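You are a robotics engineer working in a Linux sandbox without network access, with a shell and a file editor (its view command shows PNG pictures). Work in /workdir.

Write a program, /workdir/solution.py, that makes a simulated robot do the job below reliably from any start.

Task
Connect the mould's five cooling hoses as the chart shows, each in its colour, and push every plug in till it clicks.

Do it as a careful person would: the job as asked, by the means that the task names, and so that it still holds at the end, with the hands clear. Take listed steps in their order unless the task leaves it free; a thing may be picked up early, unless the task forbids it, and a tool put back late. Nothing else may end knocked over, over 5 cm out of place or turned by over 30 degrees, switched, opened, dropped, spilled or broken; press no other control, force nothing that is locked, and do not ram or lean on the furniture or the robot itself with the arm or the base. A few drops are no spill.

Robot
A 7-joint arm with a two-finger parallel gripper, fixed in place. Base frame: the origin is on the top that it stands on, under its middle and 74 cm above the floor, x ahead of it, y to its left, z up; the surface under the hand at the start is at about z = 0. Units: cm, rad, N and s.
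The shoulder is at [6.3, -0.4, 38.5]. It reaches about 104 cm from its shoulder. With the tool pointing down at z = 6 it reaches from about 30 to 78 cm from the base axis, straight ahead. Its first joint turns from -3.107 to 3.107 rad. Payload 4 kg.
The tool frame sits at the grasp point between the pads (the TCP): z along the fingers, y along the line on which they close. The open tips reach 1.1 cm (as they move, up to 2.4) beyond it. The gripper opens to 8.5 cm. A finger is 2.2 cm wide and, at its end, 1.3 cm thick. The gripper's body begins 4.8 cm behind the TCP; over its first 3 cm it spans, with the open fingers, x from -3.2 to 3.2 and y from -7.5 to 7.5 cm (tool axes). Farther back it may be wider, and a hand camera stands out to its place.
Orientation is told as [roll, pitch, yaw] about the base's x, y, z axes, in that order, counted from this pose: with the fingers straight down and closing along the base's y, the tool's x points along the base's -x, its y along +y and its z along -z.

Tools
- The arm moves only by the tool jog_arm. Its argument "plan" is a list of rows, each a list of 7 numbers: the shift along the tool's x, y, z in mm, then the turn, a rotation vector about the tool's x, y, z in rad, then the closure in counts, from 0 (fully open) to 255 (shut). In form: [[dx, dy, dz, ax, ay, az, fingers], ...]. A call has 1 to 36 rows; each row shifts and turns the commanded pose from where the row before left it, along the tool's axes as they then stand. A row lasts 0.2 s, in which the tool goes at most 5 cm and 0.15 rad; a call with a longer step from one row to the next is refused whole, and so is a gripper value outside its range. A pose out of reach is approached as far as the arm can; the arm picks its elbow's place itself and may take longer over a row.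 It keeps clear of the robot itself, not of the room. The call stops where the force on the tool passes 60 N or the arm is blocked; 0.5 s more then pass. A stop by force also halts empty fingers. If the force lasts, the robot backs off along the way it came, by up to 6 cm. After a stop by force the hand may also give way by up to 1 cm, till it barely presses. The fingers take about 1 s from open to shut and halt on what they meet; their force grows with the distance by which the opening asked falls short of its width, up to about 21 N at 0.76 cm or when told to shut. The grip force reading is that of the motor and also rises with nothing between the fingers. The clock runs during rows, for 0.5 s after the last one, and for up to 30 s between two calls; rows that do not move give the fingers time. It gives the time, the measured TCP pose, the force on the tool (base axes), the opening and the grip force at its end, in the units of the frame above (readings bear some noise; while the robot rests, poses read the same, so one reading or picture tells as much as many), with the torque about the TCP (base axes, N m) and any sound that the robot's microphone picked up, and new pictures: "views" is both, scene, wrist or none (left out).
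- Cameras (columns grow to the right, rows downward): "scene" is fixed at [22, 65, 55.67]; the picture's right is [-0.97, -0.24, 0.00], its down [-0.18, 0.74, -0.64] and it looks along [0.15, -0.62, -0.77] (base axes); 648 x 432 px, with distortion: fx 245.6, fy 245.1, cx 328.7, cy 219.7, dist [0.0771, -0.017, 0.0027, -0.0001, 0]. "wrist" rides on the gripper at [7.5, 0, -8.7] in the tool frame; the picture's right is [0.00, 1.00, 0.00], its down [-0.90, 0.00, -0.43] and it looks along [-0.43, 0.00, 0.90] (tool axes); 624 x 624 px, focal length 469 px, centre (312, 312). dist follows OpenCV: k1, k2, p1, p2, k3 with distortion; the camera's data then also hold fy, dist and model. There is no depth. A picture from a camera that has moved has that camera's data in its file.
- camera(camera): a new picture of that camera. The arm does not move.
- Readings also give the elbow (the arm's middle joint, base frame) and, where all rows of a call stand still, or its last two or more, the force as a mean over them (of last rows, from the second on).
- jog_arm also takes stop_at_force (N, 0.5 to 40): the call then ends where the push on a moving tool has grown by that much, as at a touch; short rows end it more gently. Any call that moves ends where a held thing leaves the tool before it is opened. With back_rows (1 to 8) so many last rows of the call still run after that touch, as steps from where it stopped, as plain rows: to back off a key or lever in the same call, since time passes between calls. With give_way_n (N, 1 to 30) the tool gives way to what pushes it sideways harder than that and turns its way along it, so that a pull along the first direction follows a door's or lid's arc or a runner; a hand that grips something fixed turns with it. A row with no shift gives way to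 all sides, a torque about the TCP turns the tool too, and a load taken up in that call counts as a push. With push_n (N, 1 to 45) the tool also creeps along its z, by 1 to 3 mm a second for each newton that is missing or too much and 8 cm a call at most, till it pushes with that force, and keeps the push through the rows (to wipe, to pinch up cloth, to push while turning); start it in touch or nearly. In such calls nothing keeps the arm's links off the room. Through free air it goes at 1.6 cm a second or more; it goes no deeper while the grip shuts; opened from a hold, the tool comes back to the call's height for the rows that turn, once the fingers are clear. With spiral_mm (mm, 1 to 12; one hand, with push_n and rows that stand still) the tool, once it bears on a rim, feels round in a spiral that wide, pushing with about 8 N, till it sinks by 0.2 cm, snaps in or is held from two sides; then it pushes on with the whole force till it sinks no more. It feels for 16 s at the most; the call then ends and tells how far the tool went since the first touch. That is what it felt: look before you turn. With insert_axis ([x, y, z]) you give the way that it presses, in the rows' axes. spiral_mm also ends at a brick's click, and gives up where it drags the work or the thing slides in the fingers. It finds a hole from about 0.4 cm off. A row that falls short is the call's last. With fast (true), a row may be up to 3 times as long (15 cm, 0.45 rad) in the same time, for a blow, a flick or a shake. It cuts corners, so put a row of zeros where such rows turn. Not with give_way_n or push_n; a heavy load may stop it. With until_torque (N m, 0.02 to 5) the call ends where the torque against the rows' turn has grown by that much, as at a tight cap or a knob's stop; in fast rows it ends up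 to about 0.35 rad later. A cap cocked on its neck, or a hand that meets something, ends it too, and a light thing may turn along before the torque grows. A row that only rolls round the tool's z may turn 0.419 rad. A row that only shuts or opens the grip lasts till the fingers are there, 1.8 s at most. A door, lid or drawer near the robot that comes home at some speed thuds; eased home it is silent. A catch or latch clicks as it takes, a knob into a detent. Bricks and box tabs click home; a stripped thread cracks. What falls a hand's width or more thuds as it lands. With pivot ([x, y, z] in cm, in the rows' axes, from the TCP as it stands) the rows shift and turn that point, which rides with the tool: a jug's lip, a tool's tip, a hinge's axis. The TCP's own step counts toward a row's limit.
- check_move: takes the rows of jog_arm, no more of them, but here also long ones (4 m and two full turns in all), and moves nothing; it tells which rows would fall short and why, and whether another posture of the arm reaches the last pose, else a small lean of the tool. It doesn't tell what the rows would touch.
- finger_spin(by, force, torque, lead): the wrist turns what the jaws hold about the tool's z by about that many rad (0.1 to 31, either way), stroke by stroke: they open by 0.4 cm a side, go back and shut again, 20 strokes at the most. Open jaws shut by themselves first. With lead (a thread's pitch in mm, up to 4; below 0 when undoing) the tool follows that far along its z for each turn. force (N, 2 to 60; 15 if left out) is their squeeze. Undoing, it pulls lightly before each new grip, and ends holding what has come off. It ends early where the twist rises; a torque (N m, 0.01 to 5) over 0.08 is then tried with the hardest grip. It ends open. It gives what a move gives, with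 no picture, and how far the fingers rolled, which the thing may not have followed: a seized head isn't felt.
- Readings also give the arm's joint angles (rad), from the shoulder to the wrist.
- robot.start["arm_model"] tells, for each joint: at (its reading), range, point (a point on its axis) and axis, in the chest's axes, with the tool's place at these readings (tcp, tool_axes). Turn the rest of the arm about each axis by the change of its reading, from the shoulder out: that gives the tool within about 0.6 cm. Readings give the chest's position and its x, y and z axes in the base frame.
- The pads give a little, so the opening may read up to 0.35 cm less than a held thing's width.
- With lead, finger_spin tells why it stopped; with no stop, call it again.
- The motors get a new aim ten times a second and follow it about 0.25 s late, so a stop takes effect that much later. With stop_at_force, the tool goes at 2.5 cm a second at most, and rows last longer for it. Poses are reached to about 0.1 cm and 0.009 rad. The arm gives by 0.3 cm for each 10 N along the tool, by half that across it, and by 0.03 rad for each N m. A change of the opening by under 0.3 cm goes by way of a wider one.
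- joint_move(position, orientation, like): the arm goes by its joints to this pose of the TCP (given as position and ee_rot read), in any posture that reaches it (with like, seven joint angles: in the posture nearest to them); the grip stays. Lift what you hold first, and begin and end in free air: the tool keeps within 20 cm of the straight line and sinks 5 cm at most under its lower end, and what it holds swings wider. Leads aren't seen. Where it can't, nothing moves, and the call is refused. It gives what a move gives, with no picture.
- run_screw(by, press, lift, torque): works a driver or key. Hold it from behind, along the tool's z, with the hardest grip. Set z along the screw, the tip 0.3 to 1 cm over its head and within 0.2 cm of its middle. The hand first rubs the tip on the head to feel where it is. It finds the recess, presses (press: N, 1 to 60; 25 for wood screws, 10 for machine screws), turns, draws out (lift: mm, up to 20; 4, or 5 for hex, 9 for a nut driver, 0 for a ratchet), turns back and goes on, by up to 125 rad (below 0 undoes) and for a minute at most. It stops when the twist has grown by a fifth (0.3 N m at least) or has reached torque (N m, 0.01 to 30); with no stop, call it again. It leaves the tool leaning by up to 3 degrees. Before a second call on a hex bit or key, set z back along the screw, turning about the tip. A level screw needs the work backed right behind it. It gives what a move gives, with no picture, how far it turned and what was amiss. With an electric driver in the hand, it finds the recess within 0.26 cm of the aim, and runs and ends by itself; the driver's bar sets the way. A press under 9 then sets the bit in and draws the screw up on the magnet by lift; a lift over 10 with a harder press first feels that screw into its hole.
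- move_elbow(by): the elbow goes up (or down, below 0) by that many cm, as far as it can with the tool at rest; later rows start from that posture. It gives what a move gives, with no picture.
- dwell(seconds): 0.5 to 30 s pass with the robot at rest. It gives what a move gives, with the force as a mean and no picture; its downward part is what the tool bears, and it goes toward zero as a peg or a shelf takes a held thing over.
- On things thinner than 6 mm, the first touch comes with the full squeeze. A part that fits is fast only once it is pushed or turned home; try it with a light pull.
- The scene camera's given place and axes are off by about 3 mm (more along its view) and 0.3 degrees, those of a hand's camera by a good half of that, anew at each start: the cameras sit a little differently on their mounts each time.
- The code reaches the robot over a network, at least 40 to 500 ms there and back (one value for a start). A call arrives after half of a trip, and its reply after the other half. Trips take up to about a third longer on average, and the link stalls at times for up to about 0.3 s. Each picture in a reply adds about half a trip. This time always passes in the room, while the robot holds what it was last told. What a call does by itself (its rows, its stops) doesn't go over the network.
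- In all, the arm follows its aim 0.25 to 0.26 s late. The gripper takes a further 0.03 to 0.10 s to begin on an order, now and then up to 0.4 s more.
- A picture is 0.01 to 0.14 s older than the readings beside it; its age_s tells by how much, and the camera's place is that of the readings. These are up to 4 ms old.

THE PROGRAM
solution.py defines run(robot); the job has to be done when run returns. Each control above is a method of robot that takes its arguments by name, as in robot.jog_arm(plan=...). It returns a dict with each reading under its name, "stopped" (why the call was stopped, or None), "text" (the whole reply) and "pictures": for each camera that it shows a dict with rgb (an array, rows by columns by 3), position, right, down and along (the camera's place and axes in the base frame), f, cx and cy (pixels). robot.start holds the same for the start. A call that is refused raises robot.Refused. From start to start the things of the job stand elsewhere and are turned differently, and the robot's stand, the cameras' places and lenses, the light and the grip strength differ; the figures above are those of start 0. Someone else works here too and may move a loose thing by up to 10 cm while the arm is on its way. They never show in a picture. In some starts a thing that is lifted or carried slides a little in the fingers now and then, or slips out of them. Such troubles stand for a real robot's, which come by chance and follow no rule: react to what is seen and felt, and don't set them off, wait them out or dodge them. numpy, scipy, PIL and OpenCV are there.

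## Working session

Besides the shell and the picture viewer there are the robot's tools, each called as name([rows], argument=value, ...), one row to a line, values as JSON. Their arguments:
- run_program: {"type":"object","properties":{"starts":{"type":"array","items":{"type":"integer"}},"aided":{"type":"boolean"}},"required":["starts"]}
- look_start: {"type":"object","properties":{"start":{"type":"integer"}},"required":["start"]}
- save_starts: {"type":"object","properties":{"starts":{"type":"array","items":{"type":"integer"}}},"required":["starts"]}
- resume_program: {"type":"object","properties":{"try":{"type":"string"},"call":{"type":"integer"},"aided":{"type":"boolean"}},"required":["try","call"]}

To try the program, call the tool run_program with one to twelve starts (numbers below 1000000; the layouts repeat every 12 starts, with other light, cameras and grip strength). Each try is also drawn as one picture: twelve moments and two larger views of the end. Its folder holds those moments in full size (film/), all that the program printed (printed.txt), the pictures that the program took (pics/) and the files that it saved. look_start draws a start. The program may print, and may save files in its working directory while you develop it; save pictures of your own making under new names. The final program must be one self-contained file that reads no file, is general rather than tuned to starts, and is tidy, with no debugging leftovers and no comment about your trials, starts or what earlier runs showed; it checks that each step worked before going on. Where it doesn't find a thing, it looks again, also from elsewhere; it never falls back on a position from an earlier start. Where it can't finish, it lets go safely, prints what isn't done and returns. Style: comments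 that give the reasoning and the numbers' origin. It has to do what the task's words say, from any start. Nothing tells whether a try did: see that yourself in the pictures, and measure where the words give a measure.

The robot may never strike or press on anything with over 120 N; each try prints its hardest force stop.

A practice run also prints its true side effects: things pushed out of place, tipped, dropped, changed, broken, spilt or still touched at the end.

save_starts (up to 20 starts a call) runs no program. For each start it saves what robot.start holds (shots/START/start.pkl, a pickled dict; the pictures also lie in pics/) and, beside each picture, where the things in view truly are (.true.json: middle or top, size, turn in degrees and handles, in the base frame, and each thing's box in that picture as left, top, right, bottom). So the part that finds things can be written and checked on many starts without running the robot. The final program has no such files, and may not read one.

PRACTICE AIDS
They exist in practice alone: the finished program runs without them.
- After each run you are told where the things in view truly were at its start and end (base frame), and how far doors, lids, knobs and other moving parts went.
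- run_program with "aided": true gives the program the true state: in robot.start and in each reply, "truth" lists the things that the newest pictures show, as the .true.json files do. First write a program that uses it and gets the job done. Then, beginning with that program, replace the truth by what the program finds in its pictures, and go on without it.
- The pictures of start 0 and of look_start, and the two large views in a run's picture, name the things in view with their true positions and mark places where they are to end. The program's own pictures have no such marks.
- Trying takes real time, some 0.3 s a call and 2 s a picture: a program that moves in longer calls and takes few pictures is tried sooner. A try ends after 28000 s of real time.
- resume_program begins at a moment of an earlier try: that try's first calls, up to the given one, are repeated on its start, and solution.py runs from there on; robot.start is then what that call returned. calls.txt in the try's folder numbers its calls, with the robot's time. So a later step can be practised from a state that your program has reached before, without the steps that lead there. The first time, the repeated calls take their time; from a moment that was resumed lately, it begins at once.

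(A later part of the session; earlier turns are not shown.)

```bash
cd /workdir; cat dev/p1_geom.py | head -60; cat dev/p7_plan.py
```

```text
"""Connect the mould's five cooling hoses as the chart shows.

The hand camera finds the sockets, the plugs and the run of each hose, anew before
every move. A plug is taken with the fingers leaning towards its tip, so that it can
be stood upright over its socket with the hose leaving freely behind it. It is pushed
in till it clicks and then tried with a light pull. A hose whose plugs can't be taken
as they lie is first laid down elsewhere.

Units are cm, rad and N. Holds and ways are compared by a "price": one unit is about
1.7 rad of joint travel, or 0.5 cm less room for the hand than is wanted. The weights
in a price only rank what is possible; what would collide has an infinite price.
"""
import contextlib
import itertools
import math
from collections import Counter, namedtuple

import cv2
import numpy as np
from scipy.optimize import least_squares
from scipy.spatial import cKDTree
from scipy.spatial.transform import Rotation

# ---------------------------------------------------------------- the job

# The lines printed on the chart, in working order. The hand works from the bench's front, so
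# the hoses of the back row go in first, then the one that crosses the rows, then the front row.
STAGES = ((("blue", "B", "3"), ("red", "D", "5")),
          (("red", "C", "2"),),
          (("blue", "A", "6"), ("black", "4", "1")))
CHART = [line for stage in STAGES for line in stage]
COLOURS = ("red", "blue", "black")

# Sizes of the parts, measured with the hand camera.
HOSE_LENGTH = {"red": 50.0, "blue": 42.0, "black": 26.0}  # between the plugs
HOSE_RADIUS = 0.4
# With one plug seated, the hose arches over and the other plug comes to rest about this far
# from it, dipping by this angle. It follows from the hose's length and stiffness.
TAIL = {"red": (40.0, 0.0), "blue": (31.0, 0.4), "black": (15.0, 1.5)}
ARCH_TOP = 28.0  # about the height to which a connected hose rises
PLUG_LENGTH, SLEEVE_END, HEX_END = 5.4, 3.1, 4.0  # counted from the hose's end
SLEEVE_RADIUS, HEX_RADIUS, NIPPLE_RADIUS = 0.75, 0.85, 0.4
BORE_RADIUS, SOCKET_RADIUS = 0.42, 1.0
# Socket mouths in their block's frame: u along the bench away from the manifold,
# v across it to the front, z over the bench.
MOULD = {"5": (-5.5, -2.8, 10.3), "3": (0.5, -2.8, 10.3), "2": (5.5, -2.8, 10.3),
         "6": (-5.5, 2.8, 10.3), "4": (0.5, 2.8, 10.3), "1": (5.5, 2.8, 10.3)}
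MANIFOLD = {"D": (-2.8, -2.8, 7.8), "B": (2.8, -2.8, 7.8),
            "C": (-2.8, 2.8, 7.8), "A": (2.8, 2.8, 7.8)}

UP = np.array([0.0, 0.0, 1.0])
FINGERS_DOWN = np.diag([-1.0, 1.0, -1.0])  # the tool's axes at roll = pitch = yaw = 0
WIDE = 8.5  # the gripper's full opening


class Stuck(Exception):
    """A step can't be done from here; the message says which."""


class NoWay(Stuck):


# ---------------------------------------------------------------- choosing the next move

DEPTH = PLUG_LENGTH - HEX_END  # of a seated nipple
# A plug to take and the socket for it. risk is the part of the price that moving the hose first could save.
Connect = namedtuple("Connect", "price risk hose end name hold lean")
# A hose to take at one Pose, lift by rise and lay down at another; descent holds the poses
# by which the hand comes down.
Shift = namedtuple("Shift", "price hose hold rise descent drop tether")
Press = namedtuple("Press", "hose hold")  # a seated plug to push home again


def reachable(planner, p, R, price):
    """Postures for poses that the hand can come to along its fingers, their pose's index and price."""
    kin = planner.kin
    q, owner = kin.postures(p, R) if len(p) else (np.zeros((0, 7)), np.zeros(0, int))
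    if not len(q):
        return q, owner, price[owner]
    steps, good = kin.slide(q, (p - 7 * R[:, :, 2])[owner], R[owner])
    good &= (kin.room_to_limits(q) > 0.12) & (planner.gaps(steps[:, -1])[0] > 0.8)
    return q[good], owner[good], (price[owner] + kin.strain(q))[good]


def distinct(q, price, count):
    """The indices of the cheapest postures that aren't much alike."""
    kept = []
    for i in np.argsort(price):
        if len(kept) < count and np.isfinite(price[i]) and all(norm(q[i] - q[k]) > 0.6 for k in kept):
            kept.append(i)
    return kept


def way_in(planner, hold):
    """For Arm.travel: the way to 7 cm short of a hold."""
    return lambda start: planner.route(start, hold.p[None] - 7 * hold.R[:, 2], hold.R[None], near=hold.q)


class Carriage:
    """The ways in which a plug, held so, can be brought upright before its socket.

    legs holds for each way the postures to go through, prices their prices, and falls the
    direction in which the hose will then leave the socket."""

    def __init__(self, station, hose, end, name, held):
        far, mouth, kin = hose.plugs[1 - end], station.sockets[name], station.arm.kin
        # The short hose hangs clear of the bench from its first plug; the long ones drag their tails.
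        hangs = not hose.seated and HOSE_LENGTH[hose.colour] < 30
        reach = HOSE_LENGTH[hose.colour] - 3 if hose.seated else np.inf
        self.planner = station.planner(PLUG_GRIP, hose, held, Tether(far.back, reach, 0.1 if hangs else 1.0))
        side = np.radians(np.arange(15, 166, 15))  # where the hand stands; the front is at 90 degrees
        R = stood_up(held, station.yaw + side + math.pi)
        tip, outward = held.at(PLUG_LENGTH), heading(station.yaw + side)
        if hangs:  # it falls to where its plug last leant: make that in front of the mould, off the hand
            falls = heading(station.yaw + np.radians(np.where(side < 1.5, 128, 52)))
        else:
            falls = unit((far.back - mouth) * [1, 1, 0]) + 0 * outward
        # A hose that leaves on the hand's side comes to lie on the fingers; a whole arch rises above them.
        apart = np.arccos(np.clip(dot(outward, falls), -1, 1))
        price = 2.5 * np.maximum(0, 1.5 - apart) + 6 * np.maximum(0, 0.7 - apart)
        price *= 0.4 if hose.seated else 1.0
        price += 0.8 * np.abs(side - math.pi / 2) + self.tightness(mouth - R @ tip, R)
        clear = np.flatnonzero(np.isfinite(price))
        q, owner, price = reachable(self.planner, (mouth - R @ tip)[clear], R[clear], price[clear])
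        owner, legs, good = clear[owner], [], True
        # The plug is measured again 7 cm before the socket, where its hose doesn't hide it.
        stops = [(mouth + 2 * UP + 7 * outward, R)]
        if hangs:
            stops.append((mouth + 8 * UP + 10 * outward, spin(0.55 * np.cross(UP, falls)) @ R))
        for at, R in stops if len(q) else ():
            steps, reached = kin.slide(q, (at - R @ tip)[owner], R[owner])
            q, good = steps[:, -1], good & reached & (self.planner.gaps(steps)[0].min(1) > 0.3)
            legs.insert(0, q)
        self.legs = np.stack(legs, 1)[good] if legs else np.zeros((0, 1, 7))
        self.prices, self.falls = (price[good], falls[owner[good]]) if legs else (price, falls[:0])

    def tightness(self, p, R):
        """A price for what is near the hand as it pushes the plug in and leaves it."""
        balls, room = np.r_[finger_balls(READY), HAND_BALLS], self.planner.room
        stops = np.stack([p - DEPTH * UP, p + UP, p + UP - 3.5 * R[:, :, 2], p + UP - 7 * R[:, :, 2]], 1)
        centres = place(balls, stops, R[:, None])
        hard = (room.clearance(centres, balls[:, 3]) + 0.6 * (balls[:, 3] < 0.7)).min((1, 2))
        soft = room.hose_gap(centres, balls[:, 3]).min((1, 2))
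        return np.where(hard > 0.3, 2 * np.maximum(0, 0.8 - hard) + 0.8 * np.maximum(0, 1 - soft), np.inf)

    def route(self, start):
        return self.planner.plan(start, self.legs[:, 0], self.prices)

    def start(self, q):
        """The lift from the posture in which the plug is taken and the Route from there, or None."""
        lift = self.planner.way_out(q, 9, UP)
        route = lift and self.route(lift[1])
        return route and (lift[0], route)


class Chooser:
    """Weighs what can be done next. Whatever it gives has a clear way from beginning to end."""

    def __init__(self, station):
        self.station, self.kin = station, station.arm.kin
        self.misses = []  # (what, where) of the holds tried since a plug was last seated
        self.catches = Counter()  # by colour, how often a hose didn't come along
        self.tugged = set()  # the sockets whose hoses have held the hand back

    def missed(self, what, point):
        """How often a hold near this point has been tried in vain."""
        return sum(norm(point - where) < 2 for kind, where in self.misses if kind == what)

    def choose(self):
        """The next Connect, or a Shift that prepares one. The more Shifts have been made for one
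        plug, the poorer a hold is accepted."""
        station = self.station
        # A hose that has held back three times is trapped, and isn't forced.
        trapped = [colour for colour in COLOURS if self.catches[colour] >= 3]
        due = [(hose, names) for hose, names in station.due() if hose.colour not in trapped]
        if not due:
            raise Stuck(f"a {trapped[0]} hose is trapped" if trapped else "the next hose isn't to be seen")
        shifts = sum(kind == "shift" for kind, _ in self.misses)
        # A loose hose on the blocks would be caught under the arches.
        for hose in station.hoses if len(station.home) % 2 == 0 and shifts < 3 else ():
            if not hose.seated and hose.price < SURE + 0.1 and hose.colour not in trapped:
                move = station.astray(hose) and self.shift(hose)
                if move:
                    return move
        best = self.connect(due)
        if best and shifts < 3 and self.hampered(best.hose):
            # What lies on it is taken off. If it falls back on it twice, the lower one is drawn out.
            upper = [hose for hose, _ in best.hose.under if shifts < 2 and hose.colour not in trapped]
            move = self.best_shift([best.hose, *upper])
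            if move:
                return move
        if best is None or best.risk > 3.5 + 1.5 * shifts:
            move = self.best_shift(hose for hose, _ in due)
            if move and (best is None or move.price + 1 < best.risk):
                return move
        if best is None:
            raise Stuck("no plug can be reached")
        return best

    def hampered(self, hose):
        """Whether a hose had better be laid anew. A curled one may fall any way or wind round the
        hand, and one that lies under another would lift that onto its arch."""
        if hose.seated:  # no more than 20 cm of a tail can be drawn out
            return hose.curled or min(hose.crossings(), default=0) > HOSE_LENGTH[hose.colour] - 16
        return hose.curled or bool(hose.under)

    # Seating a plug.

    def connect(self, due):
        """The cheapest Connect, or None. Ways are worked out only as long as they can still win."""
        plans, best = [], None
        for hose, names in due:
            # The tail of a hose that is begun mustn't be mixed up with a plug of its twin.
            twins = [line[0] for line in self.station.undone()].count(hose.colour) > 1
            if hose.price < (SURE + 0.05 if hose.seated and twins else SURE + 0.2):
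                plans += [plan for end in range(hose.seated, 2) if hose.plugs[end].score > 0
                          for plan in self.holds_for(hose, end, names)]
        planner = self.station.planner(READY)
        for least, plan, carriage in sorted(plans, key=lambda entry: entry[0])[:24]:
            if best and least > best.price - 0.5:
                break
            start = carriage.start(plan.hold.q)
            log('  prove', plan.hose.colour, plan.end, plan.name, 'least %.1f risk %.1f' % (least, plan.risk), start and 'total %.1f' % (plan.price + start[1].price))
            if start and (best is None or plan.price + start[1].price < best.price):
                if way_in(planner, plan.hold)(self.station.arm.q):
                    best = plan._replace(price=plan.price + start[1].price)
        return best

    def holds_for(self, hose, end, names):
        """For good holds on a plug: the least whole price, the Connect without its way, the Carriage."""
        station, plug = self.station, hose.plugs[end]
        p, R, price, lean = plug_holds(station.room(hose, plug.at(2.7)), plug)
        # At the edge of the arm's reach, a socket may be served at one lean alone.
        tried = (np.arange(len(p)) < 24) | (rank_in_cell(np.degrees(lean)[:, None]) < 8)
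        p, R, lean = p[tried], R[tried], lean[tried]
        q, owner, price = reachable(station.planner(READY), p, R, price[tried])
        price = price + 3.0 * self.missed("connect", plug.at(2.7)) + 6 * max(0.0, hose.price - 0.35)
        for name in names if len(q) else ():
            extra, least, carriages = self.aftermath(hose, end, name, names), np.full(len(q), np.inf), {}
            for value in np.unique(lean[owner]):
                some = np.flatnonzero(lean[owner] == value)
                held = plug.in_tool(p[owner[some[0]]], R[owner[some[0]]])  # alike for all holds of a lean
                carriage = carriages[value] = Carriage(station, hose, end, name, held)
                if len(carriage.legs):
                    least[some] = (0.6 * norm(q[some, None] - carriage.legs[:, 0]) + carriage.prices).min(1)
            for i in distinct(q, price + least, 7):
                k = owner[i]
                hold = Pose(p[k], R[k], q[i])
                plan = Connect(price[i] + extra, price[i] + 0.3 * extra, hose, end, name, hold, lean[k])
                yield plan.price + least[i], plan, carriages[lean[k]]

    def prospect(self, room, plug):
        """The price of the best hold that the arm would have on a plug; 6 if it had none."""
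        p, R, price, _ = plug_holds(room, plug, LEANS[[0, 3, 5]], ROLLS[:24:2])
        return min([6.0, *reachable(self.station.planner(READY), p[:5], R[:5], price[:5])[2]])

    def aftermath(self, hose, end, name, names):
        """A price for what seating a hose's first plug does to its tail and to other hoses."""
        if hose.seated:
            return 0.0
        station, far, mouth = self.station, hose.plugs[1 - end], self.station.sockets[name]
        # One that lies on others would have to be moved later if it weren't used now.
        price = 4.0 * self.hampered(hose) - 4.0 * bool(station.beneath(hose))
        if HOSE_LENGTH[hose.colour] < 30:
            # Its sockets are neighbours: a plug in the nearer stands between the arm and the other.
            return price + 1.5 * any(norm(mouth) < norm(station.sockets[other]) for other in names)
        # A tail that has to be pushed may buckle and end anywhere; one that is drawn follows.
        way, along = (far.back - mouth) * [1, 1, 0], unit((far.back - hose.plugs[end].back) * [1, 1, 0])
        price += 0.25 * max(0.0, TAIL[hose.colour][0] - way @ along - 3)
        tail = drooping(seated(hose.colour, name, station.sockets), unit(way)).plugs[1]
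        over_edge = max(0.0, station.local(tail.at(PLUG_LENGTH))[1] - station.edge - 1)
        return price + 0.6 * self.prospect(station.room(hose), tail) + 0.7 * over_edge

    def press(self):
        """The next Press, or None. A tug may draw a plug up by 0.3 cm, which the pictures can't
        tell for sure; so once its hose is connected, it is pushed home again."""
        station, planner = self.station, self.station.planner(READY)
        for hose, plug in [(hose, plug) for hose in station.hoses if hose.seated == 2
                           for plug in hose.plugs if plug.socket in self.tugged]:
            self.tugged.remove(plug.socket)
            p, R, price, _ = plug_holds(station.room(hose, plug.at(2.7)), plug)
            q, owner, price = reachable(planner, p, R, price + 2 * R[:, :, 2] @ station.axes[:, 1])  # from the front
            for i in distinct(q, price, 7):
                hold = Pose(p[owner[i]], R[owner[i]], q[i])
                if way_in(planner, hold)(station.arm.q):
                    log('  press', plug.socket, 'price %.1f' % price[i], hold.R[:, 2] @ station.axes)
                    return Press(hose, hold)
            log('  NO PRESS', plug.socket)
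        return None

    # Moving a hose so that its plugs lie free.

    def layings(self, hose):
        """(price, turn, Hose) for the best places to lay a hose down, the cheapest first.

        A hose with a seated plug is swung round that plug, a loose one is laid along the bench."""
        station, room, spine = self.station, self.station.room(hose), hose.spine()
        flat = station.tidy(hose)
        if hose.seated:
            pivot = hose.plugs[0].back
            way = unit((spine[round(hose.shown * (len(spine) - 1))] - pivot) * [1, 1, 0])
            shape = hose if flat else drooping(hose.plugs[0], way)
            now = wrap(bearing(way) - station.yaw - math.pi / 2)  # counted from the front
            turns = np.radians(np.arange(-78, 79, 6)) - now
            motions = [(turn, pivot) for turn in turns if abs(turn) > 0.08 or not flat]
        else:
            middle, length = len(spine) // 2, HOSE_LENGTH[hose.colour]
            pivot = spine[middle] * [1, 1, 0]
            way = unit(((spine[-1] - spine[0]) if flat else spine[middle + 1] - spine[middle - 1]) * [1, 1, 0])
            ends = [Plug(hose.colour, pivot + 0.8 * UP + sign * length / 2 * way, sign * way) for sign in (-1, 1)]
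            shape = hose if flat else guessed(ends)
            square = wrap(2 * (station.yaw - bearing(way))) / 2
            turns = (0, 0.15, -0.15) if flat else (0, math.pi)
            # Lanes 3 cm apart, a hose and a finger, between the blocks' front and the bench's edge.
            motions = [(square + turn, station.world((u, v, 0))) for turn in turns
                       for u in (-18, -11, -4) for v in (11, 14, 17, 20, 23)]
        rated, lower = [], {other: cKDTree(other.body()[:, :2]) for other, _ in station.beneath(hose)}
        for turn, at in motions:
            new = shape.moved(at - spin(UP * turn) @ pivot, spin(UP * turn))
            v = station.local(new.body()[:, :3])[:, 1]
            price = 0.03 * new.plugs[1].apart(shape.plugs[1]) + max(0.0, v.max() - station.edge + 1)
            if not hose.seated:  # an end may land 7 cm to a side, and nothing would keep it on the bench
                price += 0.5 * max(0.0, 9 - v.min()) + 0.06 * max(0.0, v.max() - station.edge + 8) ** 2
            # It is to come off those that it lies on, and as a rule lands within 4 cm of its lane.
            price += sum(2 * ramp(tree.query(new.spine()[:, :2])[0].min(), 5, 1) for tree in lower.values())
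            for plug in new.plugs[hose.seated:] if price < 6 else ():
                # It won't land exactly there, so the places to either side count too.
                for side in (-1.5, 0, 1.5):
                    near = plug.moved(side * square_to(plug.axis)[0], np.eye(3))
                    offers = plug_holds(room, near, LEANS[[0, 3]], ROLLS[:24:3])[2]
                    price += min([6.0, *offers]) / 5 / (2 - hose.seated)
            rated.append((price, turn, new))
        best = []
        for price, turn, new in sorted(rated, key=lambda entry: entry[0]):
            if len(best) >= 8 and price > best[0][0]:
                break
            price += 0.4 * np.mean([self.prospect(room, plug) for plug in new.plugs[hose.seated:]])
            best = sorted(best + [(price, turn, new)], key=lambda entry: entry[0])
        return best

    def pinches(self, hose, prices):
        """The best holds on a hose, given a price for each point of its spine: poses, prices, points."""
        spine, room = hose.spine(), self.station.room(hose)
        usable = np.arange(6 * hose.seated, round(hose.shown * (len(spine) - 1)) + (1 if hose.shown == 1 else -1))
        # A thin hose turns to fit the pads, so they may be set askew to keep the hand off a block.
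        # A plug wouldn't go between them then, and it takes up the spine's last three points.
        index, sign, askew = (grid.ravel() for grid in np.meshgrid(usable, (-1, 1), (0, -0.5, 0.5)))
        fits = (askew == 0) | (np.minimum(index, len(spine) - 1 - index) >= 3)
        index, sign, askew = index[fits], sign[fits], askew[fits]
        axes = sign[:, None] * (spin(askew[:, None] * UP) @ hose.tangents()[index, :, None])[..., 0]
        p, R, which, lean, depth = holds(room, spine[index], axes, LEANS[[0, 3, 5]], ROLLS[:24], 1.5)
        index = index[which]
        price = crowding(room, p, R) + prices[index] + np.abs(askew[which]) + 0.5 * lean
        price += 3 * self.missed("shift", p)
        # A traced hose may lie 1 cm lower than it seems. The pads should reach past it even so,
        # since between their edges it may roll out in mid-air.
        lower = np.clip(spine[index, 2] - HOSE_RADIUS, 0, 1) * -R[:, 2, 2] / np.cos(lean)
        price += 30 * np.maximum(0, 0.25 + lower - depth)
        order = [i for i in np.argsort(price) if price[i] < np.inf][:400]
        return p[order], R[order], price[order], index[order]

    def best_shift(self, hoses):
        """The cheapest Shift of any of these hoses, or None."""
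        return min(filter(None, map(self.shift, dict.fromkeys(hoses))), key=lambda move: move.price, default=None)

    def upset(self, hose):
        """For each point of a hose's spine, a price for what a lift there does to those that lie on it."""
        station, spine = self.station, hose.spine()
        price = np.zeros(len(spine))
        for upper, point in hose.under:
            # The upper one is thrown by up to 10 cm: the more, the nearer the crossing is to the pinch.
            apart, front = norm(spine - point), station.local(upper.spine())[:, 1].max()
            price += 1.5 + 2 * ramp(apart, 27, 7) + 0.3 * max(0.0, front - station.edge + 6)
            # Of two that are wound round each other, the one lifted where it is lower takes the other along.
            for other, second in station.beneath(hose):
                price += 6 * (other is upper) * (apart < norm(spine - second))
        return price

    def shift(self, hose):
        """The best Shift for a hose, or None. Near the ends of the arm's reach few pinches will do,
        so if the handiest give nothing, all are tried."""
        return self.shift_among(hose, 24) or self.shift_among(hose, 400)

    def shift_among(self, hose, count):
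        """The best Shift by one of the count cheapest pinches on each half of a hose, or None.

        A loose hose that doesn't lie tidily is hauled: taken near one end, drawn up till it hangs
        free, and laid down lengthwise like a rope. A curled tail is turned straight by the hand.
        Any other hose is carried much as it lies."""
        station, spine = self.station, hose.spine()
        room, planner = station.room(hose), station.planner(READY)
        hauled = not hose.seated and not station.tidy(hose)
        anew = hauled or hose.curled
        along = STRIDE * np.arange(len(spine))
        to_end = np.minimum(along, along[::-1])
        # The farther from the pinch, the more a plug lags behind.
        lag = along[::-1] if hose.seated else 0.6 * (to_end.max() - to_end)
        if hose.shown * (len(spine) - 1) < 6 * hose.seated + 2:
            return None
        # To come out from under another hose, it is taken well away from the crossing.
        crossings, upset = hose.crossings(), self.upset(hose)
        price = (0.2 * np.abs(to_end - 7) if hauled else (0.6 if hose.curled else 0.15) * lag) + upset
        if crossings and hose.seated:
            price += 6 * (along > min(crossings) - 9)
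        p, R, price, index = self.pinches(hose, price)
        moves, pinched = [], across(hose.tangents()[index], R[:, :, 1])  # as it will run between the pads
        for worth, turn, new in self.layings(hose)[:6 if hauled else 4] if len(p) else ():
            turns = carrying(pinched, new.tangents()[index]) if anew else spin(UP * turn)
            p1, R1 = new.spine()[index] + (turns @ (p - spine[index])[..., None])[..., 0], turns @ R
            p1[:, 2] = np.maximum(p1[:, 2], 1.1 - place(finger_balls(READY), 0 * p1, R1)[..., 2].min(1))
            total = price + np.minimum(crowding(room, p1 + UP, R1), 9) + 1.5 * anew * norm(turn_between(R, R1))
            best = np.argsort(total)
            best = best[rank_in_cell(2 * index[best, None] > len(spine)) < count]
            q, owner, total = reachable(planner, p[best], R[best], total[best])
            if not len(q):
                continue
            owner = best[owner]
            steps, good = self.kin.slide(q, p1[owner], R1[owner])
            good &= planner.gaps(steps[:, -1])[0] > 0
            for k in distinct(q, np.where(good, total, np.inf), 12 if hauled else 5):
                i, drop = owner[k], Pose(p1[owner[k]], R1[owner[k]], steps[k, -1])
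                tail = min(lag[index[i]], 22 if crossings else 15)
                rise, tether = self.leeway(hose, p[i], along[index[i]], tail)
                if hauled:
                    descent, extra = self.descent(hose, index[i], new, drop)
                else:
                    descent, extra = [(drop.p + min(rise, 10) * UP, drop.R)], 0.0
                extra += worth + 0.3 * total[k] + 0.7 * upset[index[i]]
                move = Shift(extra, hose, Pose(p[i], R[i], q[k]), rise, descent, drop, tether)
                if move.price < min([np.inf] + [other.price for other in moves]):
                    if self.way_over(move, q[k]) and way_in(planner, move.hold)(station.arm.q):
                        log('  shift', hose.colour, 'price %.1f %.1f up %.1f = %.1f' % (worth, total[k], upset[index[i]], move.price), 'turn %.0f rise %.0f' % (math.degrees(norm(turn_between(R[i], R1[i]))), rise), station.local(p[i]), '->', station.local(p1[i]), *['haul', index[i], (descent[0][0] - drop.p) @ station.axes, 'tilt %.2f' % (norm(turn_between(descent[0][1], drop.R)))] * hauled)
                        moves.append(move)
                        break
            if moves and not hauled:
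                break
        return moves[-1] if moves else None

    def leeway(self, hose, p, along, tail):
        """A Shift's rise and Tether, for a pinch at p that is so far along the hose and has a tail beyond it."""
        if not hose.seated:
            # 5 cm clear the other hoses. One that lies on it would be lifted and thrown aside, unless
            # the end beyond has slid out from under it first. The first 12 cm of a lift draw in
            # little, and 36 cm is about as high as the arm gets at the mould's far end.
            length = HOSE_LENGTH[hose.colour] + 2 * 2.2  # of the spine; a plug's tip is 3.2 cm beyond it
            beyond = [3.2 + (length - at if at > along else at) for at in hose.crossings()]
            return min(14 + max(beyond), 36.0) if beyond else 5.0, Tether(p, np.inf, 0.0)
        # A tail droops by 0.6 of its length. From behind the blocks, it has to pass over them.
        rise = max(5.0, 3 + 0.6 * tail, self.station.astray(hose) * (ARCH_TOP - p[2]))
        tether = Tether(hose.plugs[0].back, along - 4, 1.0)
        while rise > 4 and norm(p + rise * UP - tether.point) > tether.reach:
            rise -= 1
        return rise, tether

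    def descent(self, hose, i, new, drop):
        """A Shift's descent for a hose that is hauled by its spine's point i, and a price for it."""
        spine, forth = hose.spine(), new.tangents()[i] * (-1 if 2 * i > len(hose.spine()) else 1)
        to_tip = STRIDE * np.where(np.arange(len(spine)) < i, i, len(spine) - 1 - i) + 3  # on each point's side
        # Held level, the long side hangs 10 cm out, and its tip 5 cm short of its length down.
        # Tilted up, it arches farther out, which spares the arm's reach; so does going less high.
        tilt, lower = (grid.ravel() for grid in np.meshgrid([0.0, 0.35, 0.7], np.arange(0, 24, 4)))
        out, hang = 10 + 8 * tilt, to_tip.max() - 5 - 8 * tilt
        p = drop.p + np.maximum(0, to_tip.max() - out)[:, None] * forth
        R = spin(tilt[:, None] * np.cross(forth, UP)) @ drop.R
        # What lies on or behind the blocks must be drawn over them, or over the arch that it rests on.
        hurdle = np.maximum(spine[:, 2], 10 * (self.station.local(spine)[:, 1] < 3))
        taut = np.sqrt(np.maximum(0, (to_tip + 2) ** 2 - norm((spine - p[:, None])[..., :2]) ** 2))
        height = np.maximum(hang + 3, ((hurdle + taut - drop.p[2]) * (hurdle > 5)).max(1)) - lower
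        reached = self.kin.slide(drop.q, p + height[:, None] * UP, R)[1]
        price = np.where(reached, 0.1 * lower + 0.5 * tilt, np.inf)
        k = price.argmin()
        top, touch = p[k] + height[k] * UP, p[k] + min(height[k], hang[k]) * UP
        return [(top, R[k]), (touch, R[k]), (drop.p + 6 * UP, drop.R)], price[k]

    def way_over(self, move, q):
        """A Shift's Planner, its lift from the posture q and, for Arm.travel, its way on; or None."""
        planner, (p, R) = self.station.planner(HOSE_GRIP, move.hose, tether=move.tether), move.descent[0]

        def find(start):
            return planner.route(start, p[None], R[None], near=move.drop.q)

        lift = planner.way_out(q, move.rise, UP)
        return lift and find(lift[1]) and (planner, lift[0], find)
```

```bash
cd /workdir; sed -n 150,260p runs/051_start162/log.txt | cut -c1-190; ls runs/051_start162 | head -80
```

```text
  scene 12 t 816
  push 25 [-5.44 -0.98 12.98]  True
  leave [-2.98 13.49 19.48] [ 3.51  7.02 39.35] False
survey 10 4 views t 865 cpu 58
    red 0.39 D 5 top 32
    red 0.13 [21 15  1] 0.89 [-34  11   1] 0.90 top 1 under black@-13
    blue 0.40 B 3 top 26
    blue 0.19 [-36  17   1] 0.79 [10 17  1] 0.88 top 2 under black@-23
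    black 0.19 [ 5 10  1] 0.84 [-24  18   1] 0.74 top 1
  prove red 0 2 least 10.1 risk 2.5 total 10.1
  shift red price 1.1 3.4 up 1.5 = 3.3 turn 4 rise 36 [18.59 15.    2.73] -> [20.95 14.    3.01] haul 1 [-42.7   0.   50.7] tilt 0.35
  shift black price 2.9 3.3 up 0.0 = 3.9 turn 50 rise 5 [-17.78  14.9    2.72] -> [-19.35  23.     3.01] haul 15 [15.5  0.  23.5] tilt 0.00
SHIFT red
  at grip [ 0.03 -0.04  0.07] None
  opening 1.48
  scene 13 t 945
  scene 14 t 947
  leave [17.93 14.3   9.3 ] [15.64 22.86 29.52] False
survey 11 4 views t 1019 cpu 69
    red 0.31 D 5 top 33
    red 0.19 [24 14  1] 0.93 [-20  16   2] 0.72 top 12
    blue 0.28 B 3 top 27
    blue 0.22 [-36  17   1] 0.90 [11 17  1] 0.90 top 1 under black@-23
    black 0.31 [3 9 1] 0.81 [-26  19   1] 0.63 top 1 under red@-20
  prove red 1 C least 0.5 risk -0.1 total 0.4
CONNECT red 1 C price 0.4 risk -0.1 lean 25
  close score 0.86 moved [ 0.01  0.06 -0.11] [ 0.01  0.   -0.03] 
  at grip [-0.   -0.01 -0.04] None
  opening 1.44
  side 60 fall 13
  held score 0.94 moved [-0.39 -0.05  0.13] [-0.39 -0.    0.43] 
  push 9 [-27.58   3.09  12.41]  True
  poke [ 0.3  -0.87 -0.1 ]
  push 9 [-27.75   2.7   12.42]  True
  poke [ 0.44 -1.24 -0.1 ]
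  push 9 [-27.55   3.43  12.43]  True
  poke [ 0.1  -0.57 -0.09]
  push 9 [-27.77   3.11  12.43]  True
  poke [ 0.14 -1.   -0.08]
  push 9 [-27.47   3.22  12.44]  True
  poke [ 0.31 -0.67 -0.07]
  push 9 [-27.5    2.89  12.43]  True
  poke [ 0.52 -0.93 -0.08]
  push 9 [-28.01   2.7   11.49]  False
  poke [ 0.26 -1.43 -1.02]
  push 20 [-27.97   2.69  11.02]  True
  push 32 [-28.04   2.63  11.02]  True
  regrip 0.02
TROUBLE the plug didn't click in socket C
  scene 15 t 1106
  leave [-21.36  10.03  11.97] [-37.55  14.46  26.08] False
survey 12 4 views t 1151 cpu 74
    red 0.36 D 5 top 32
    red 0.22 [13 15  1] 0.89 [-35  -5   2] 0.54 top 8
    blue 0.28 B 3 top 26
    blue 0.17 [-37  17   1] 0.89 [10 17  1] 0.86 top 1 under black@-23
    black 0.26 [-26  18   1] 0.75 [3 9 1] 0.79 top 1 under red@-4
  shift red price 3.8 1.9 up 0.0 = 4.6 turn 9 rise 5 [ 4.09 13.12  2.72] -> [14.96 14.    3.02] haul 5 [-36.7    0.    57.17] tilt 0.35
  shift red price 3.9 2.0 up 0.0 = 4.5 turn 20 rise 5 [ 5.08 13.05  2.53] -> [15.95 11.    2.95] haul 5 [-39.5    0.    57.79] tilt 0.00
SHIFT red
  at grip [-0.03  0.02  0.06] None
  opening 0.62
  scene 16 t 1228
  scene 17 t 1234
  leave [15.91 11.22  9.83] [13.72 20.07 29.99] False
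survey 13 4 views t 1305 cpu 83
    red 0.48 D 5 top 32
    red 0.12 [24 11  1] 0.92 [-31  12   1] 0.89 top 2
    blue 0.40 B 3 top 26
    blue 0.17 [11 17  1] 0.88 [-36  17   1] 0.78 top 1 under black@-23
    black 0.29 [3 9 1] 0.77 [-26  18   1] 0.75 top 1 under red@-10
  prove red 0 2 least 2.6 risk 0.2 total 2.7
CONNECT red 0 2 price 2.7 risk 0.2 lean 45
  close score 0.93 moved [0.04 0.08 0.02] [ 0. -0. -0.] 
  at grip [0.02 0.03 0.09] None
  opening 1.49
joint_move refused 0 7 [ 1.1   1.02  0.18  1.14 -0.77  0.32  0.87]
  side 75 fall 157
  held score 0.78 moved [ 0.08 -0.01  0.1 ] [ 0.01  0.01 -0.01] 
  push 9 [ 5.99 -1.11 13.62]  False
  poke [ 0.09 -0.08 -0.83]
  push 20 [ 6.03 -1.11 12.99] snap True
  pull [ 0.12 -0.05 -1.46]  stopped in row 4: the force on the tool changed by as much as was asked; the commanded pose now lies on the row's line, as far along as the tool got
  push 25 [ 6.04 -1.1  12.97]  False
  scene 18 t 1374
  leave [10.11  0.8  25.61] [-6.18  5.29 39.57] False
  scene 19 t 1392
survey 14 4 views t 1420 cpu 89
    red 0.43 D 5 top 34
    red 0.21 2 [-24  14   1] 0.87 top 23
    blue 0.39 3 B top 26
    blue 0.18 [11 17  1] 0.86 [-36  17   1] 0.84 top 1 under black@-22
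    black 0.21 [3 9 1] 0.81 [-26  18   1] 0.73 top 1
  prove red 1 C least 3.9 risk 1.7 total 3.9
CONNECT red 1 C price 3.9 risk 1.7 lean 12
  close score 0.84 moved [ 0.    0.04 -0.08] [ 0.    0.01 -0.01] 
  at grip [-0.01 -0.02 -0.08] None
  opening 1.48
  side 60 fall -10
  held score 0.89 moved [ 0.11 -0.07  0.05] [ 0.01 -0.   -0.03] 
  push 9 [-26.7    4.55  10.81]  True
  poke [ 0.04  0.13 -0.89]
  push 20 [-26.74   4.53  10.24] snap True
  pull [ 0.05  0.1  -1.46]  stopped in row 4: the force on the tool changed by as much as was asked; the commanded pose now lies on the row's line, as far along as the tool got
  push 25 [-26.74   4.54  10.21]  True
  scene 20 t 1471
  leave [-30.57  12.37  17.81] [-26.32  -3.87  32.  ] False
  scene 21 t 1488
survey 15 4 views t 1516 cpu 93
    red 0.39 D 5 top 33
    red 0.28 2 C top 27
calls.txt
close01.pkl
close03.pkl
close05.pkl
close07.pkl
close09.pkl
close11.pkl
close13.pkl
close15.pkl
close17.pkl
close19.pkl
close21.pkl
film
film.png
held02.pkl
held04.pkl
held06.pkl
held08.pkl
held10.pkl
held12.pkl
held14.pkl
held16.pkl
held18.pkl
held20.pkl
held22.pkl
log.txt
pics
printed.txt
scene01.jpg
scene02.jpg
scene03.jpg
scene04.jpg
scene05.jpg
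scene06.jpg
scene07.jpg
scene08.jpg
scene09.jpg
scene10.jpg
scene11.jpg
scene12.jpg
scene13.jpg
scene14.jpg
scene15.jpg
scene16.jpg
scene17.jpg
scene18.jpg
scene19.jpg
scene20.jpg
scene21.jpg
scene22.jpg
scene23.jpg
scene24.jpg
scene25.jpg
scene26.jpg
scene27.jpg
scene28.jpg
scene29.jpg
scene30.jpg
scene31.jpg
scene32.jpg
scene33.jpg
scene34.jpg
scene35.jpg
scene36.jpg
scene37.jpg
solution.py
survey01.jpg
survey01.pkl
survey02.jpg
survey02.pkl
survey03.jpg
survey03.pkl
survey04.jpg
survey04.pkl
survey05.jpg
survey05.pkl
survey06.jpg
survey06.pkl
survey07.jpg
survey07.pkl
```

```bash
cd /workdir; cat dev/p2_arm.py
```

```text
# ---------------------------------------------------------------- the arm

class Kinematics:
    """The arm's model from robot.start. All methods work on stacks of postures."""

    def __init__(self, start):
        model = start["arm_model"]
        chest, origin = np.array(start["chest axes"]).T, np.array(start["chest position"])
        self.at = np.array(model["at"])
        self.low, self.high = np.array(model["range"]).T
        self.points = np.array(model["point"]) @ chest.T + origin
        self.axes = unit(np.array(model["axis"]) @ chest.T)
        self.cross = np.array([np.cross(np.eye(3), a) for a in self.axes])
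        self.tcp = chest @ model["tcp"] + origin
        self.tool = Rotation.from_matrix(chest @ np.array(model["tool_axes"]).T).as_matrix()
        self.refused = []  # postures that the robot wouldn't go to

    def forward(self, q):
        """The TCP, the tool's axes, and each joint's point and axis."""
        R, shift = np.broadcast_to(np.eye(3), q.shape[:-1] + (3, 3)), 0.0
        points, axes = [], []
        for i, K in enumerate(self.cross):
            points.append(R @ self.points[i] + shift)
            axes.append(R @ self.axes[i])
            angle = (q[..., i] - self.at[i])[..., None, None]
            R = R @ (np.eye(3) + np.sin(angle) * K + (1 - np.cos(angle)) * (K @ K))
            shift = points[i] - R @ self.points[i]
        return R @ self.tcp + shift, R @ self.tool, np.stack(points, -2), np.stack(axes, -2)

    def solve(self, p, R, q, rounds, swivel=1.0):
        """Damped Newton steps from q to the poses; swivel = 0 holds the third joint."""
        weight = np.array([1, 1, swivel, 1, 1, 1, 1])[:, None]
        for k in range(rounds + 1):
            p1, R1, points, axes = self.forward(q)
            # 30 cm, the hand's length, count as much as one radian. A pose is reached at
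            # 0.004 of that, which is the 0.1 cm to which the arm itself gets there.
            miss = np.concatenate([(p - p1) / 30, turn_between(R1, R)], -1)
            if k == rounds:
                return q, norm(miss) < 0.004
            J = weight * np.concatenate([np.cross(axes, p1[:, None] - points) / 30, axes], -1)
            damping = (0.0003 + 0.03 * np.minimum(norm(miss), 1))[:, None, None] * np.eye(6)
            step = (J @ np.linalg.solve(np.swapaxes(J, 1, 2) @ J + damping, miss[..., None]))[..., 0]
            q = q + step * np.minimum(1, 0.7 / (norm(step) + 1e-9))[:, None]
            q[:, 3] = np.clip(q[:, 3], 0.1, 2.8)  # the elbow stays bent the same way

    def room_to_limits(self, q):
        return np.minimum(q - self.low, self.high - q).min(-1)

    def strain(self, q):
        """A price for postures near a joint's limit or with the elbow swung out."""
        return 6 * np.maximum(0, 0.35 - self.room_to_limits(q)) + 0.5 * np.abs(q[..., 2])

    def slide(self, q, p, R):
        """The postures at three steps of the straight ways from q to the poses, and which
        of these ways stay in reach."""
        q = np.broadcast_to(q, (len(p), 7))
        p0, R0 = self.forward(q)[:2]
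        turn, steps, good = turn_between(R0, R), [], True
        for t in (1 / 3, 2 / 3, 1.0):
            q, reached = self.solve(p0 + t * (p - p0), spin(t * turn) @ R0, q, 6)
            good = good & reached & (self.room_to_limits(q) > 0.08) & (q[:, 3] > 0.2)
            steps.append(q)
        return np.stack(steps, 1), good

    def postures(self, p, R):
        """Elbow-up postures for a stack of poses, and the pose that each one is for."""
        swivels = np.array([0.0, -0.6, 0.6])
        owner = np.repeat(np.arange(len(p)), len(swivels))
        p, R, swivel = p[owner], R[owner], np.tile(swivels, len(p))
        wrist = p - 31 * R[:, :, 2] - self.points[1]  # the wrist is 31 cm behind the TCP
        q = np.tile([0.0, 0.7, 0.0, 1.4, 0.0, 1.0, 0.0], (len(p), 1))  # hand down at mid reach
        q[:, 0], q[:, 2] = bearing(wrist) + 0.5 * swivel, swivel
        q[:, 6] = -bearing(np.einsum("nij,ni->nj", self.forward(q)[1], R[:, :, 0]))
        q, reached = self.solve(p, R, q, 22, swivel=0.0)
        flipped = q * [1, 1, 1, 1, 1, -1, 1] + [0, 0, 0, 0, math.pi, 0, math.pi]
        q, owner, reached = wrap(np.r_[q, flipped]), np.r_[owner, owner], np.r_[reached, reached]
        good = reached & (self.room_to_limits(q) > 0.05) & (q[:, 3] > 0.25)
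        return q[good], owner[good]


def tip_reach(opening):
    """How far the fingertips stand beyond the TCP. They swing on links, from 1.1 cm when
    open to 2.4 cm when shut."""
    return math.sqrt(5.75 ** 2 - (opening / 2 - 0.57) ** 2) - 3.32


def finger_balls(opening):
    """Balls (x, y, z, radius in tool axes) that fill the two fingers, 2.2 cm wide and 1.3 cm
    thick, and their links, which span 15 cm when open."""
    y, z = opening / 2, tip_reach(opening)
    one = [(x, y + 0.6, z - back, 0.6) for x in (-0.55, 0.55) for back in (0.55, 1.5, 2.5)]
    one += [(0, y + 1.2, z - 3.6, 1.35), (0, y + 2.0, z - 5.0, 1.35), (0, y + 0.8, z - 5.2, 1.9),
            (0, y / 2 + 4.1, z / 2 - 6.1, 1.2), (0, 5.7, -7.1, 1.2), (0, y / 2 + 1.0, -5.5, 2.1)]
    one = np.array(one)
    return np.r_[one, one * [1, -1, 1, 1]]


# The rest of the hand: palm, body, plug box, camera and its arm, wrist module, wrist.
HAND_BALLS = np.array([
    (0, -1.8, -8.5, 3.0), (0, 1.8, -8.5, 3.0), (0, 0, -11.5, 4.0), (-4.4, 0, -9.6, 2.1),
    (-4.4, 0, -12, 2.1), (8.1, 0, -9.9, 2.1), (5.3, 0, -11.3, 1.3), (5.3, -3, -14.7, 2.2),
    (5.3, 0, -14.7, 2.2), (5.3, 3, -14.7, 2.2), (0, 0, -15.5, 4.3), (0, 0, -20, 4.5),
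    (0, 0, -25, 5.0), (0, 0, -31, 6.0)])


class Room:
    """What the arm must keep off: upright rounded boxes, the bench, and the hoses."""

    def __init__(self, boxes=(), hoses=()):
        self.boxes = list(boxes)
        self.hoses = (cKDTree(hoses[:, :3]), hoses[:, 3]) if len(hoses) else None

    def add(self, centre, half, yaw=0.0, radius=0.0):
        self.boxes.append((np.float32(centre), np.float32(half), np.float32(spin(UP * yaw)), radius))

    def distance(self, points):
        """From points to the nearest box, the bench left aside."""
        flat = np.ascontiguousarray(points.reshape(-1, 3).T, np.float32)
        nearest = np.full(flat.shape[1], np.inf, np.float32)
        for centre, half, axes, radius in self.boxes:
            out = np.abs(axes.T @ (flat - centre[:, None])) - half[:, None]
            outside = np.sqrt(np.square(np.maximum(out, 0)).sum(0))
            nearest = np.minimum(nearest, outside + np.minimum(out.max(0), 0) - radius)
        return nearest.reshape(points.shape[:-1])

    def clearance(self, centres, radii):
        """The gap from each ball to the nearest hard thing."""
        return np.minimum(self.distance(centres), centres[..., 2]) - radii

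    def hose_gap(self, centres, radii):
        """The gap from each ball to the nearest hose or loose plug; 3 cm is far enough."""
        if self.hoses is None:
            return np.full(centres.shape[:-1], 3.0)
        tree, thickness = self.hoses
        far, index = tree.query(centres, distance_upper_bound=10.0)
        return np.minimum(far - np.r_[thickness, 0][index] - radii, 3.0)


def robot_room():
    """The parts of the robot that stand still, as the cameras show them."""
    room = Room()
    room.add((0, 4, 5), (12.5, 18, 5.5))  # its plate
    room.add((6, 0, 24), (0, 0, 15), radius=5.5)  # the arm's foot and shoulder
    room.add((-5, 17.5, 70), (0, 0, 60), radius=4.0)  # the pole on the plate
    room.add((-5, 17.5, 100), (0, 0, 35), radius=9.5)  # high up, the robot keeps this far from it
    return room


def place(balls, p, R):
    """The centres of balls that ride on the tool, at a stack of poses."""
    return p[..., None, :] + balls[:, :3] @ np.swapaxes(R, -1, -2)


Pose = namedtuple("Pose", "p R q")  # the TCP, the tool's axes and the joint angles
Route = namedtuple("Route", "price path index")  # index tells to which of the goals it leads
# The point that a held hose leads to, how far from there it lets the hand go, and how much
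# it is drawn that way rather than hanging down.
Tether = namedtuple("Tether", "point reach draw")
WAYS_OUT = np.r_[[UP], [heading(turn) * math.cos(rise) + UP * math.sin(rise)
                        for rise in (0.15, 0.7, 1.15) for turn in np.radians(np.arange(0, 360, 30))]]


class Planner:
    """Finds clear ways through a room for the hand at an opening, and for a plug in it.

    front is the direction in which there is room for detours."""

    def __init__(self, kin, room, front, opening, held=None, tether=None):
        self.kin, self.room, self.held, self.tether = kin, room, held, tether
        self.hand = self.balls = np.r_[finger_balls(opening), HAND_BALLS]
        if held:
            self.balls = np.r_[self.hand, np.c_[held.at(np.array([0.5, 2.5, 4.7])), [0.8] * 3]]
        # A path may bow out by so much along the bench, to the front and upwards.
        self.bows = np.array([(0, 0, 0), (0, 0, 8), (0, 0, 18), (0, 0, 30), (0, 12, 4), (12, 8, 10),
                              (-12, 8, 10)]) @ np.array([np.cross(front, UP), front, UP])

    def gaps(self, q):
        """For postures, the least gap to hard things and the least gap to hoses."""
        p, R, joints, _ = self.kin.forward(q)
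        shoulder, elbow, wrist = (joints[..., i, None, :] for i in (1, 3, 5))
        upper = shoulder + (elbow - shoulder) * np.array([[0.5], [0.75], [1.0]])
        fore = elbow + (wrist - elbow) * np.array([[0.25], [0.5], [0.75]])
        centres = np.concatenate([place(self.balls, p, R), upper, fore], -2)
        radii = np.r_[self.balls[:, 3], 5.5, 5.5, 7.0, 6.0, 6.0, 6.0]  # the links, with 1 cm to spare
        soft = self.room.hose_gap(centres[..., :len(self.hand), :], self.hand[:, 3])
        return self.room.clearance(centres, radii).min(-1), soft.min(-1)

    def way_out(self, q, length, liked):
        """The clearest straight shift near the liked direction and the posture at its end, or None."""
        p, R = self.kin.forward(q)[:2]
        steps, good = self.kin.slide(q, p + length * WAYS_OUT, R)
        hard, soft = self.gaps(steps)
        good &= hard.min(1) > min(0.5, self.gaps(q)[0] - 0.2)
        # To pass near a hose matters little, but a hand that runs into one tugs at its plugs.
        room = np.minimum(hard, 2) + 0.4 * np.minimum(soft, 1.5) + 1.5 * np.minimum(soft, 0)
        merit = room.sum(1) + 4 * WAYS_OUT @ unit(liked)
        best = np.where(good, merit, -np.inf).argmax()
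        return (length * WAYS_OUT[best], steps[best, -1]) if good[best] else None

    def bands(self, starts, goals, bows, knots=13):
        """Smooth joint paths on which the TCP bows out of the straight line by a vector."""
        t, starts = np.linspace(0, 1, knots)[:, None], np.broadcast_to(starts, goals.shape)
        q = starts[:, None] + (goals - starts)[:, None] * t
        p0, p1 = self.kin.forward(starts)[0][:, None], self.kin.forward(goals)[0][:, None]
        way = p0 + (p1 - p0) * (t * t * (3 - 2 * t)) + bows[:, None] * np.sin(math.pi * t) ** 0.8
        for k in range(10):
            if k < 7:
                q[:, 1:-1] = (q[:, :-2] + 2 * q[:, 1:-1] + q[:, 2:]) / 4
            p, _, points, axes = self.kin.forward(q[:, 1:-1])
            J = np.cross(axes, p[..., None, :] - points)
            miss = (way[:, 1:-1] - p)[..., None]
            step = (J @ np.linalg.solve(np.swapaxes(J, -1, -2) @ J + 30 * np.eye(3), miss))[..., 0]
            q[:, 1:-1] = np.clip(q[:, 1:-1] + step, self.kin.low + 0.08, self.kin.high - 0.08)
        between = (q[:, :-1] + q[:, 1:]) / 2
        return np.insert(q, np.arange(1, knots), between, axis=1)

    def path_prices(self, paths):
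        """Joint travel plus a price for brushing hoses; infinite near anything hard."""
        hard, soft = self.gaps(paths)
        # 2.5 cm to spare is wanted and half of it needed, but the ends may lie closer to something.
        slope = 0.4 * np.arange(paths.shape[1])
        short = np.minimum(2.5, np.minimum(hard[:, :1] + slope, hard[:, -1:] + slope[::-1])) - hard
        clear = (short < 1.25) & (hard > np.minimum(0.4, hard[:, :1] - 0.1))
        for posture in self.kin.refused:
            clear[:, 2:] &= norm(paths[:, 2:] - posture) > 0.3
        price = 0.6 * norm(np.diff(paths, axis=1)).sum(1) + 0.5 * np.maximum(0, short).sum(1)
        price += 0.35 * np.maximum(0, 1.5 - soft[:, 1:-1]).sum(1)
        if self.tether:
            p, R = self.kin.forward(paths)[:2]
            away = self.tether.point - p
            price += 0.4 * np.maximum(0, norm(away) - self.tether.reach).sum(1)
            if self.held:
                price += 0.02 * np.maximum(0, p[..., 2] - 24).sum(1)  # that would lift the tail
                # The hose's bearing round the plug: at half a turn it would wind round the hand.
                pull = np.einsum("...ij,...i->...j", R, self.tether.draw * unit(away * [1, 1, 0]) - 0.7 * UP)
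                wound = np.unwrap(np.arctan2(pull[..., 1], pull @ across(UP, self.held.axis)), axis=1)
                price += 0.3 * np.maximum(0, np.abs(wound) - 2.3).sum(1)
        return np.where(clear.all(1), price, np.inf)

    def direct(self, start, goals):
        """Paths to the goals with each of the bows, and the goal that each one is for."""
        index = np.repeat(np.arange(len(goals)), len(self.bows))
        return self.bands(start, goals[index], np.resize(self.bows, (len(index), 3))), index

    def roundabout(self, start, goals):
        """Paths by way of postures with the wrist 75 cm up and 55 cm out, where it can turn freely."""
        index = np.repeat(np.arange(len(goals)), 5)
        raised = np.tile([0, 0.65, 0, 0.8], (len(index), 1))
        raised[:, 0] = np.clip(goals[index, 0] + np.resize([-1, -0.5, 0, 0.5, 1], len(index)), -3, 3)
        starts = np.tile(start, (len(index), 1))
        corners = [starts, np.c_[raised, starts[:, 4:]], np.c_[raised, goals[index, 4:]], goals[index]]
        legs = [np.linspace(a, b, 15, axis=1)[:, 1:] for a, b in zip(corners, corners[1:])]
        return np.concatenate([starts[:, None], *legs], 1), index

    def plan(self, start, goals, prices):
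        """The cheapest clear Route to one of the goal postures, or None."""
        least, best = 0.6 * norm(goals - start) + prices, None
        order = np.argsort(least)[:24]
        for kind in (self.direct,) if self.tether else (self.direct, self.roundabout):
            for first in range(0, len(order), 4):
                some = order[first:first + 4]
                if best and best.price < least[some[0]] + (2 if kind == self.direct else 6):
                    break
                paths, index = kind(start, goals[some])
                total = self.path_prices(paths) + prices[some[index]]
                if total.min() < (best.price if best else np.inf):
                    best = Route(total.min(), paths[total.argmin()], some[index[total.argmin()]])
        return best

    def route(self, start, p, R, prices=0.0, near=None):
        """The Route to the handiest of a stack of poses, or None; near is a posture to keep close to."""
        if near is None:
            goals, owner = self.kin.postures(p, R)
        else:
            steps, good = self.kin.slide(near, p, R)
            goals, owner = steps[good, -1], np.flatnonzero(good)
        if not len(goals):
            return None
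        hard, soft = self.gaps(goals)
        price = (prices + np.zeros(len(p)))[owner] + self.kin.strain(goals) + np.maximum(0, 2 - soft)
        clear = (hard > 1.5) & (soft > 1.5) if near is None else hard > 0.5
        route = self.plan(start, goals[clear], price[clear])
        return route and route._replace(index=owner[clear][route.index])


class Arm:
    """Moves the robot and keeps its latest readings."""

    def __init__(self, robot):
        self.robot = robot
        self.kin = Kinematics(robot.start)
        self.closure = 0
        self.read(robot.start)

    def read(self, reply):
        self.p = np.array(reply["position"], float)
        self.R = Rotation.from_euler("xyz", reply["ee_rot"]).as_matrix() @ FINGERS_DOWN
        self.q = np.array(reply["joint angles"], float)
        self.opening = reply["opening"]
        self.heard = str(reply.get("heard", ""))
        self.stopped = reply["stopped"]
        log_reply(self, reply)

    # Short straight moves, by jog_arm.

    def rows_to(self, p, R, step):
        """Equal rows to a pose. Of a call's 36 rows, some are left for standing still, and a turn
        of 0.1 rad keeps within the 0.15 that a row may have."""
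        turn = self.R.T @ turn_between(self.R, R)
        count = min(30, max(1, math.ceil(max(norm(p - self.p) / step, norm(turn) / 0.1))))
        return [[*(10 * (self.R @ spin(turn * i / count)).T @ (p - self.p) / count),
                 *(turn / count), self.closure] for i in range(count)]

    def jog(self, rows, **options):
        self.read(self.robot.jog_arm(plan=[[float(v) for v in row] for row in rows], **options))

    def still(self, count):
        return [[0, 0, 0, 0, 0, 0, self.closure]] * count

    def line(self, p, R=None, step=2.0, rest=0, **options):
        """Straight to a pose, step cm a row, then stand still for some rows."""
        self.jog(self.rows_to(p, self.R if R is None else R, step) + self.still(rest), **options)

    def nudge(self, shift, **options):
        """Make up for what a move fell short by."""
        self.line(self.p + shift, rest=1, **options)

    def draw(self, p, R=None):
        """Move a held hose by feel. It weighs under 1 N, so 10 N mean that it is caught; and
        13 N would begin to draw out its seated plug."""
        self.line(p, R, step=1.0, stop_at_force=10)
        if self.stopped:
            raise (Caught("the hose is caught") if "force" in self.stopped else self.halt())

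    def halt(self):
        """The exception for a call that was stopped."""
        return Stuck(f"the arm stopped: {self.stopped.split(';')[0]}")

    def fingers(self, opening):
        """Open or shut to a width; the 255 counts span 8.55 cm."""
        self.closure = int(round(np.clip(255 * (1 - opening / 8.55), 0, 255)))
        self.jog(self.still(1))

    # Long moves, planned in joint space and run by joint_move.

    def go(self, q):
        p, R = self.kin.forward(q)[:2]
        angles = Rotation.from_matrix(R @ FINGERS_DOWN).as_euler("xyz")
        self.read(self.robot.joint_move(position=p.tolist(), orientation=angles.tolist(), like=q.tolist()))

    def follow(self, path, by_feel=False):
        """Run a path in as few joint moves as keep within 1.5 cm of it.

        by_feel draws the hand along in short legs; the joint moves then only set the elbow."""
        marks = np.array([(0, 0, 2), (8, 0, -10), (0, 0, -31)], float)  # fingertips, camera, wrist
        p, R = self.kin.forward(path)[:2]
        planned = place(marks, p, R)
        here = 0
        longest = reach = 3 if by_feel else len(path)
        while here < len(path) - 1:
            for there in range(min(len(path) - 1, here + reach), here, -1):
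                straight = np.linspace(path[here], path[there], 2 * (there - here) + 1)
                swept = place(marks, *self.kin.forward(straight)[:2])
                if norm(swept[:, None] - planned[here:there + 1]).max(-1).min(0).max() < 1.5:
                    break
            if by_feel:
                self.draw(p[there], R[there])
            try:
                self.go(path[there])
            except self.robot.Refused:
                log('joint_move refused', here, there, path[there])
                if there == here + 1:
                    self.kin.refused.append(path[there])
                    raise NoWay("the arm refused a move") from None
                reach = (there - here) // 2
                continue
            if self.stopped:
                trouble = self.halt()
                with contextlib.suppress(self.robot.Refused):
                    self.go(path[here])  # back the way it came, off whatever it met
                raise trouble
            here, reach = there, longest

    def travel(self, find, by_feel=False):
        """Follow the Route that find gives for the present posture; another, if one is refused."""
        for _ in range(4):
            route = find(self.q)
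            if route is None:
                break
            try:
                self.follow(route.path, by_feel)
                return route
            except NoWay:
                continue
        raise NoWay("there is no clear way for the arm")
```

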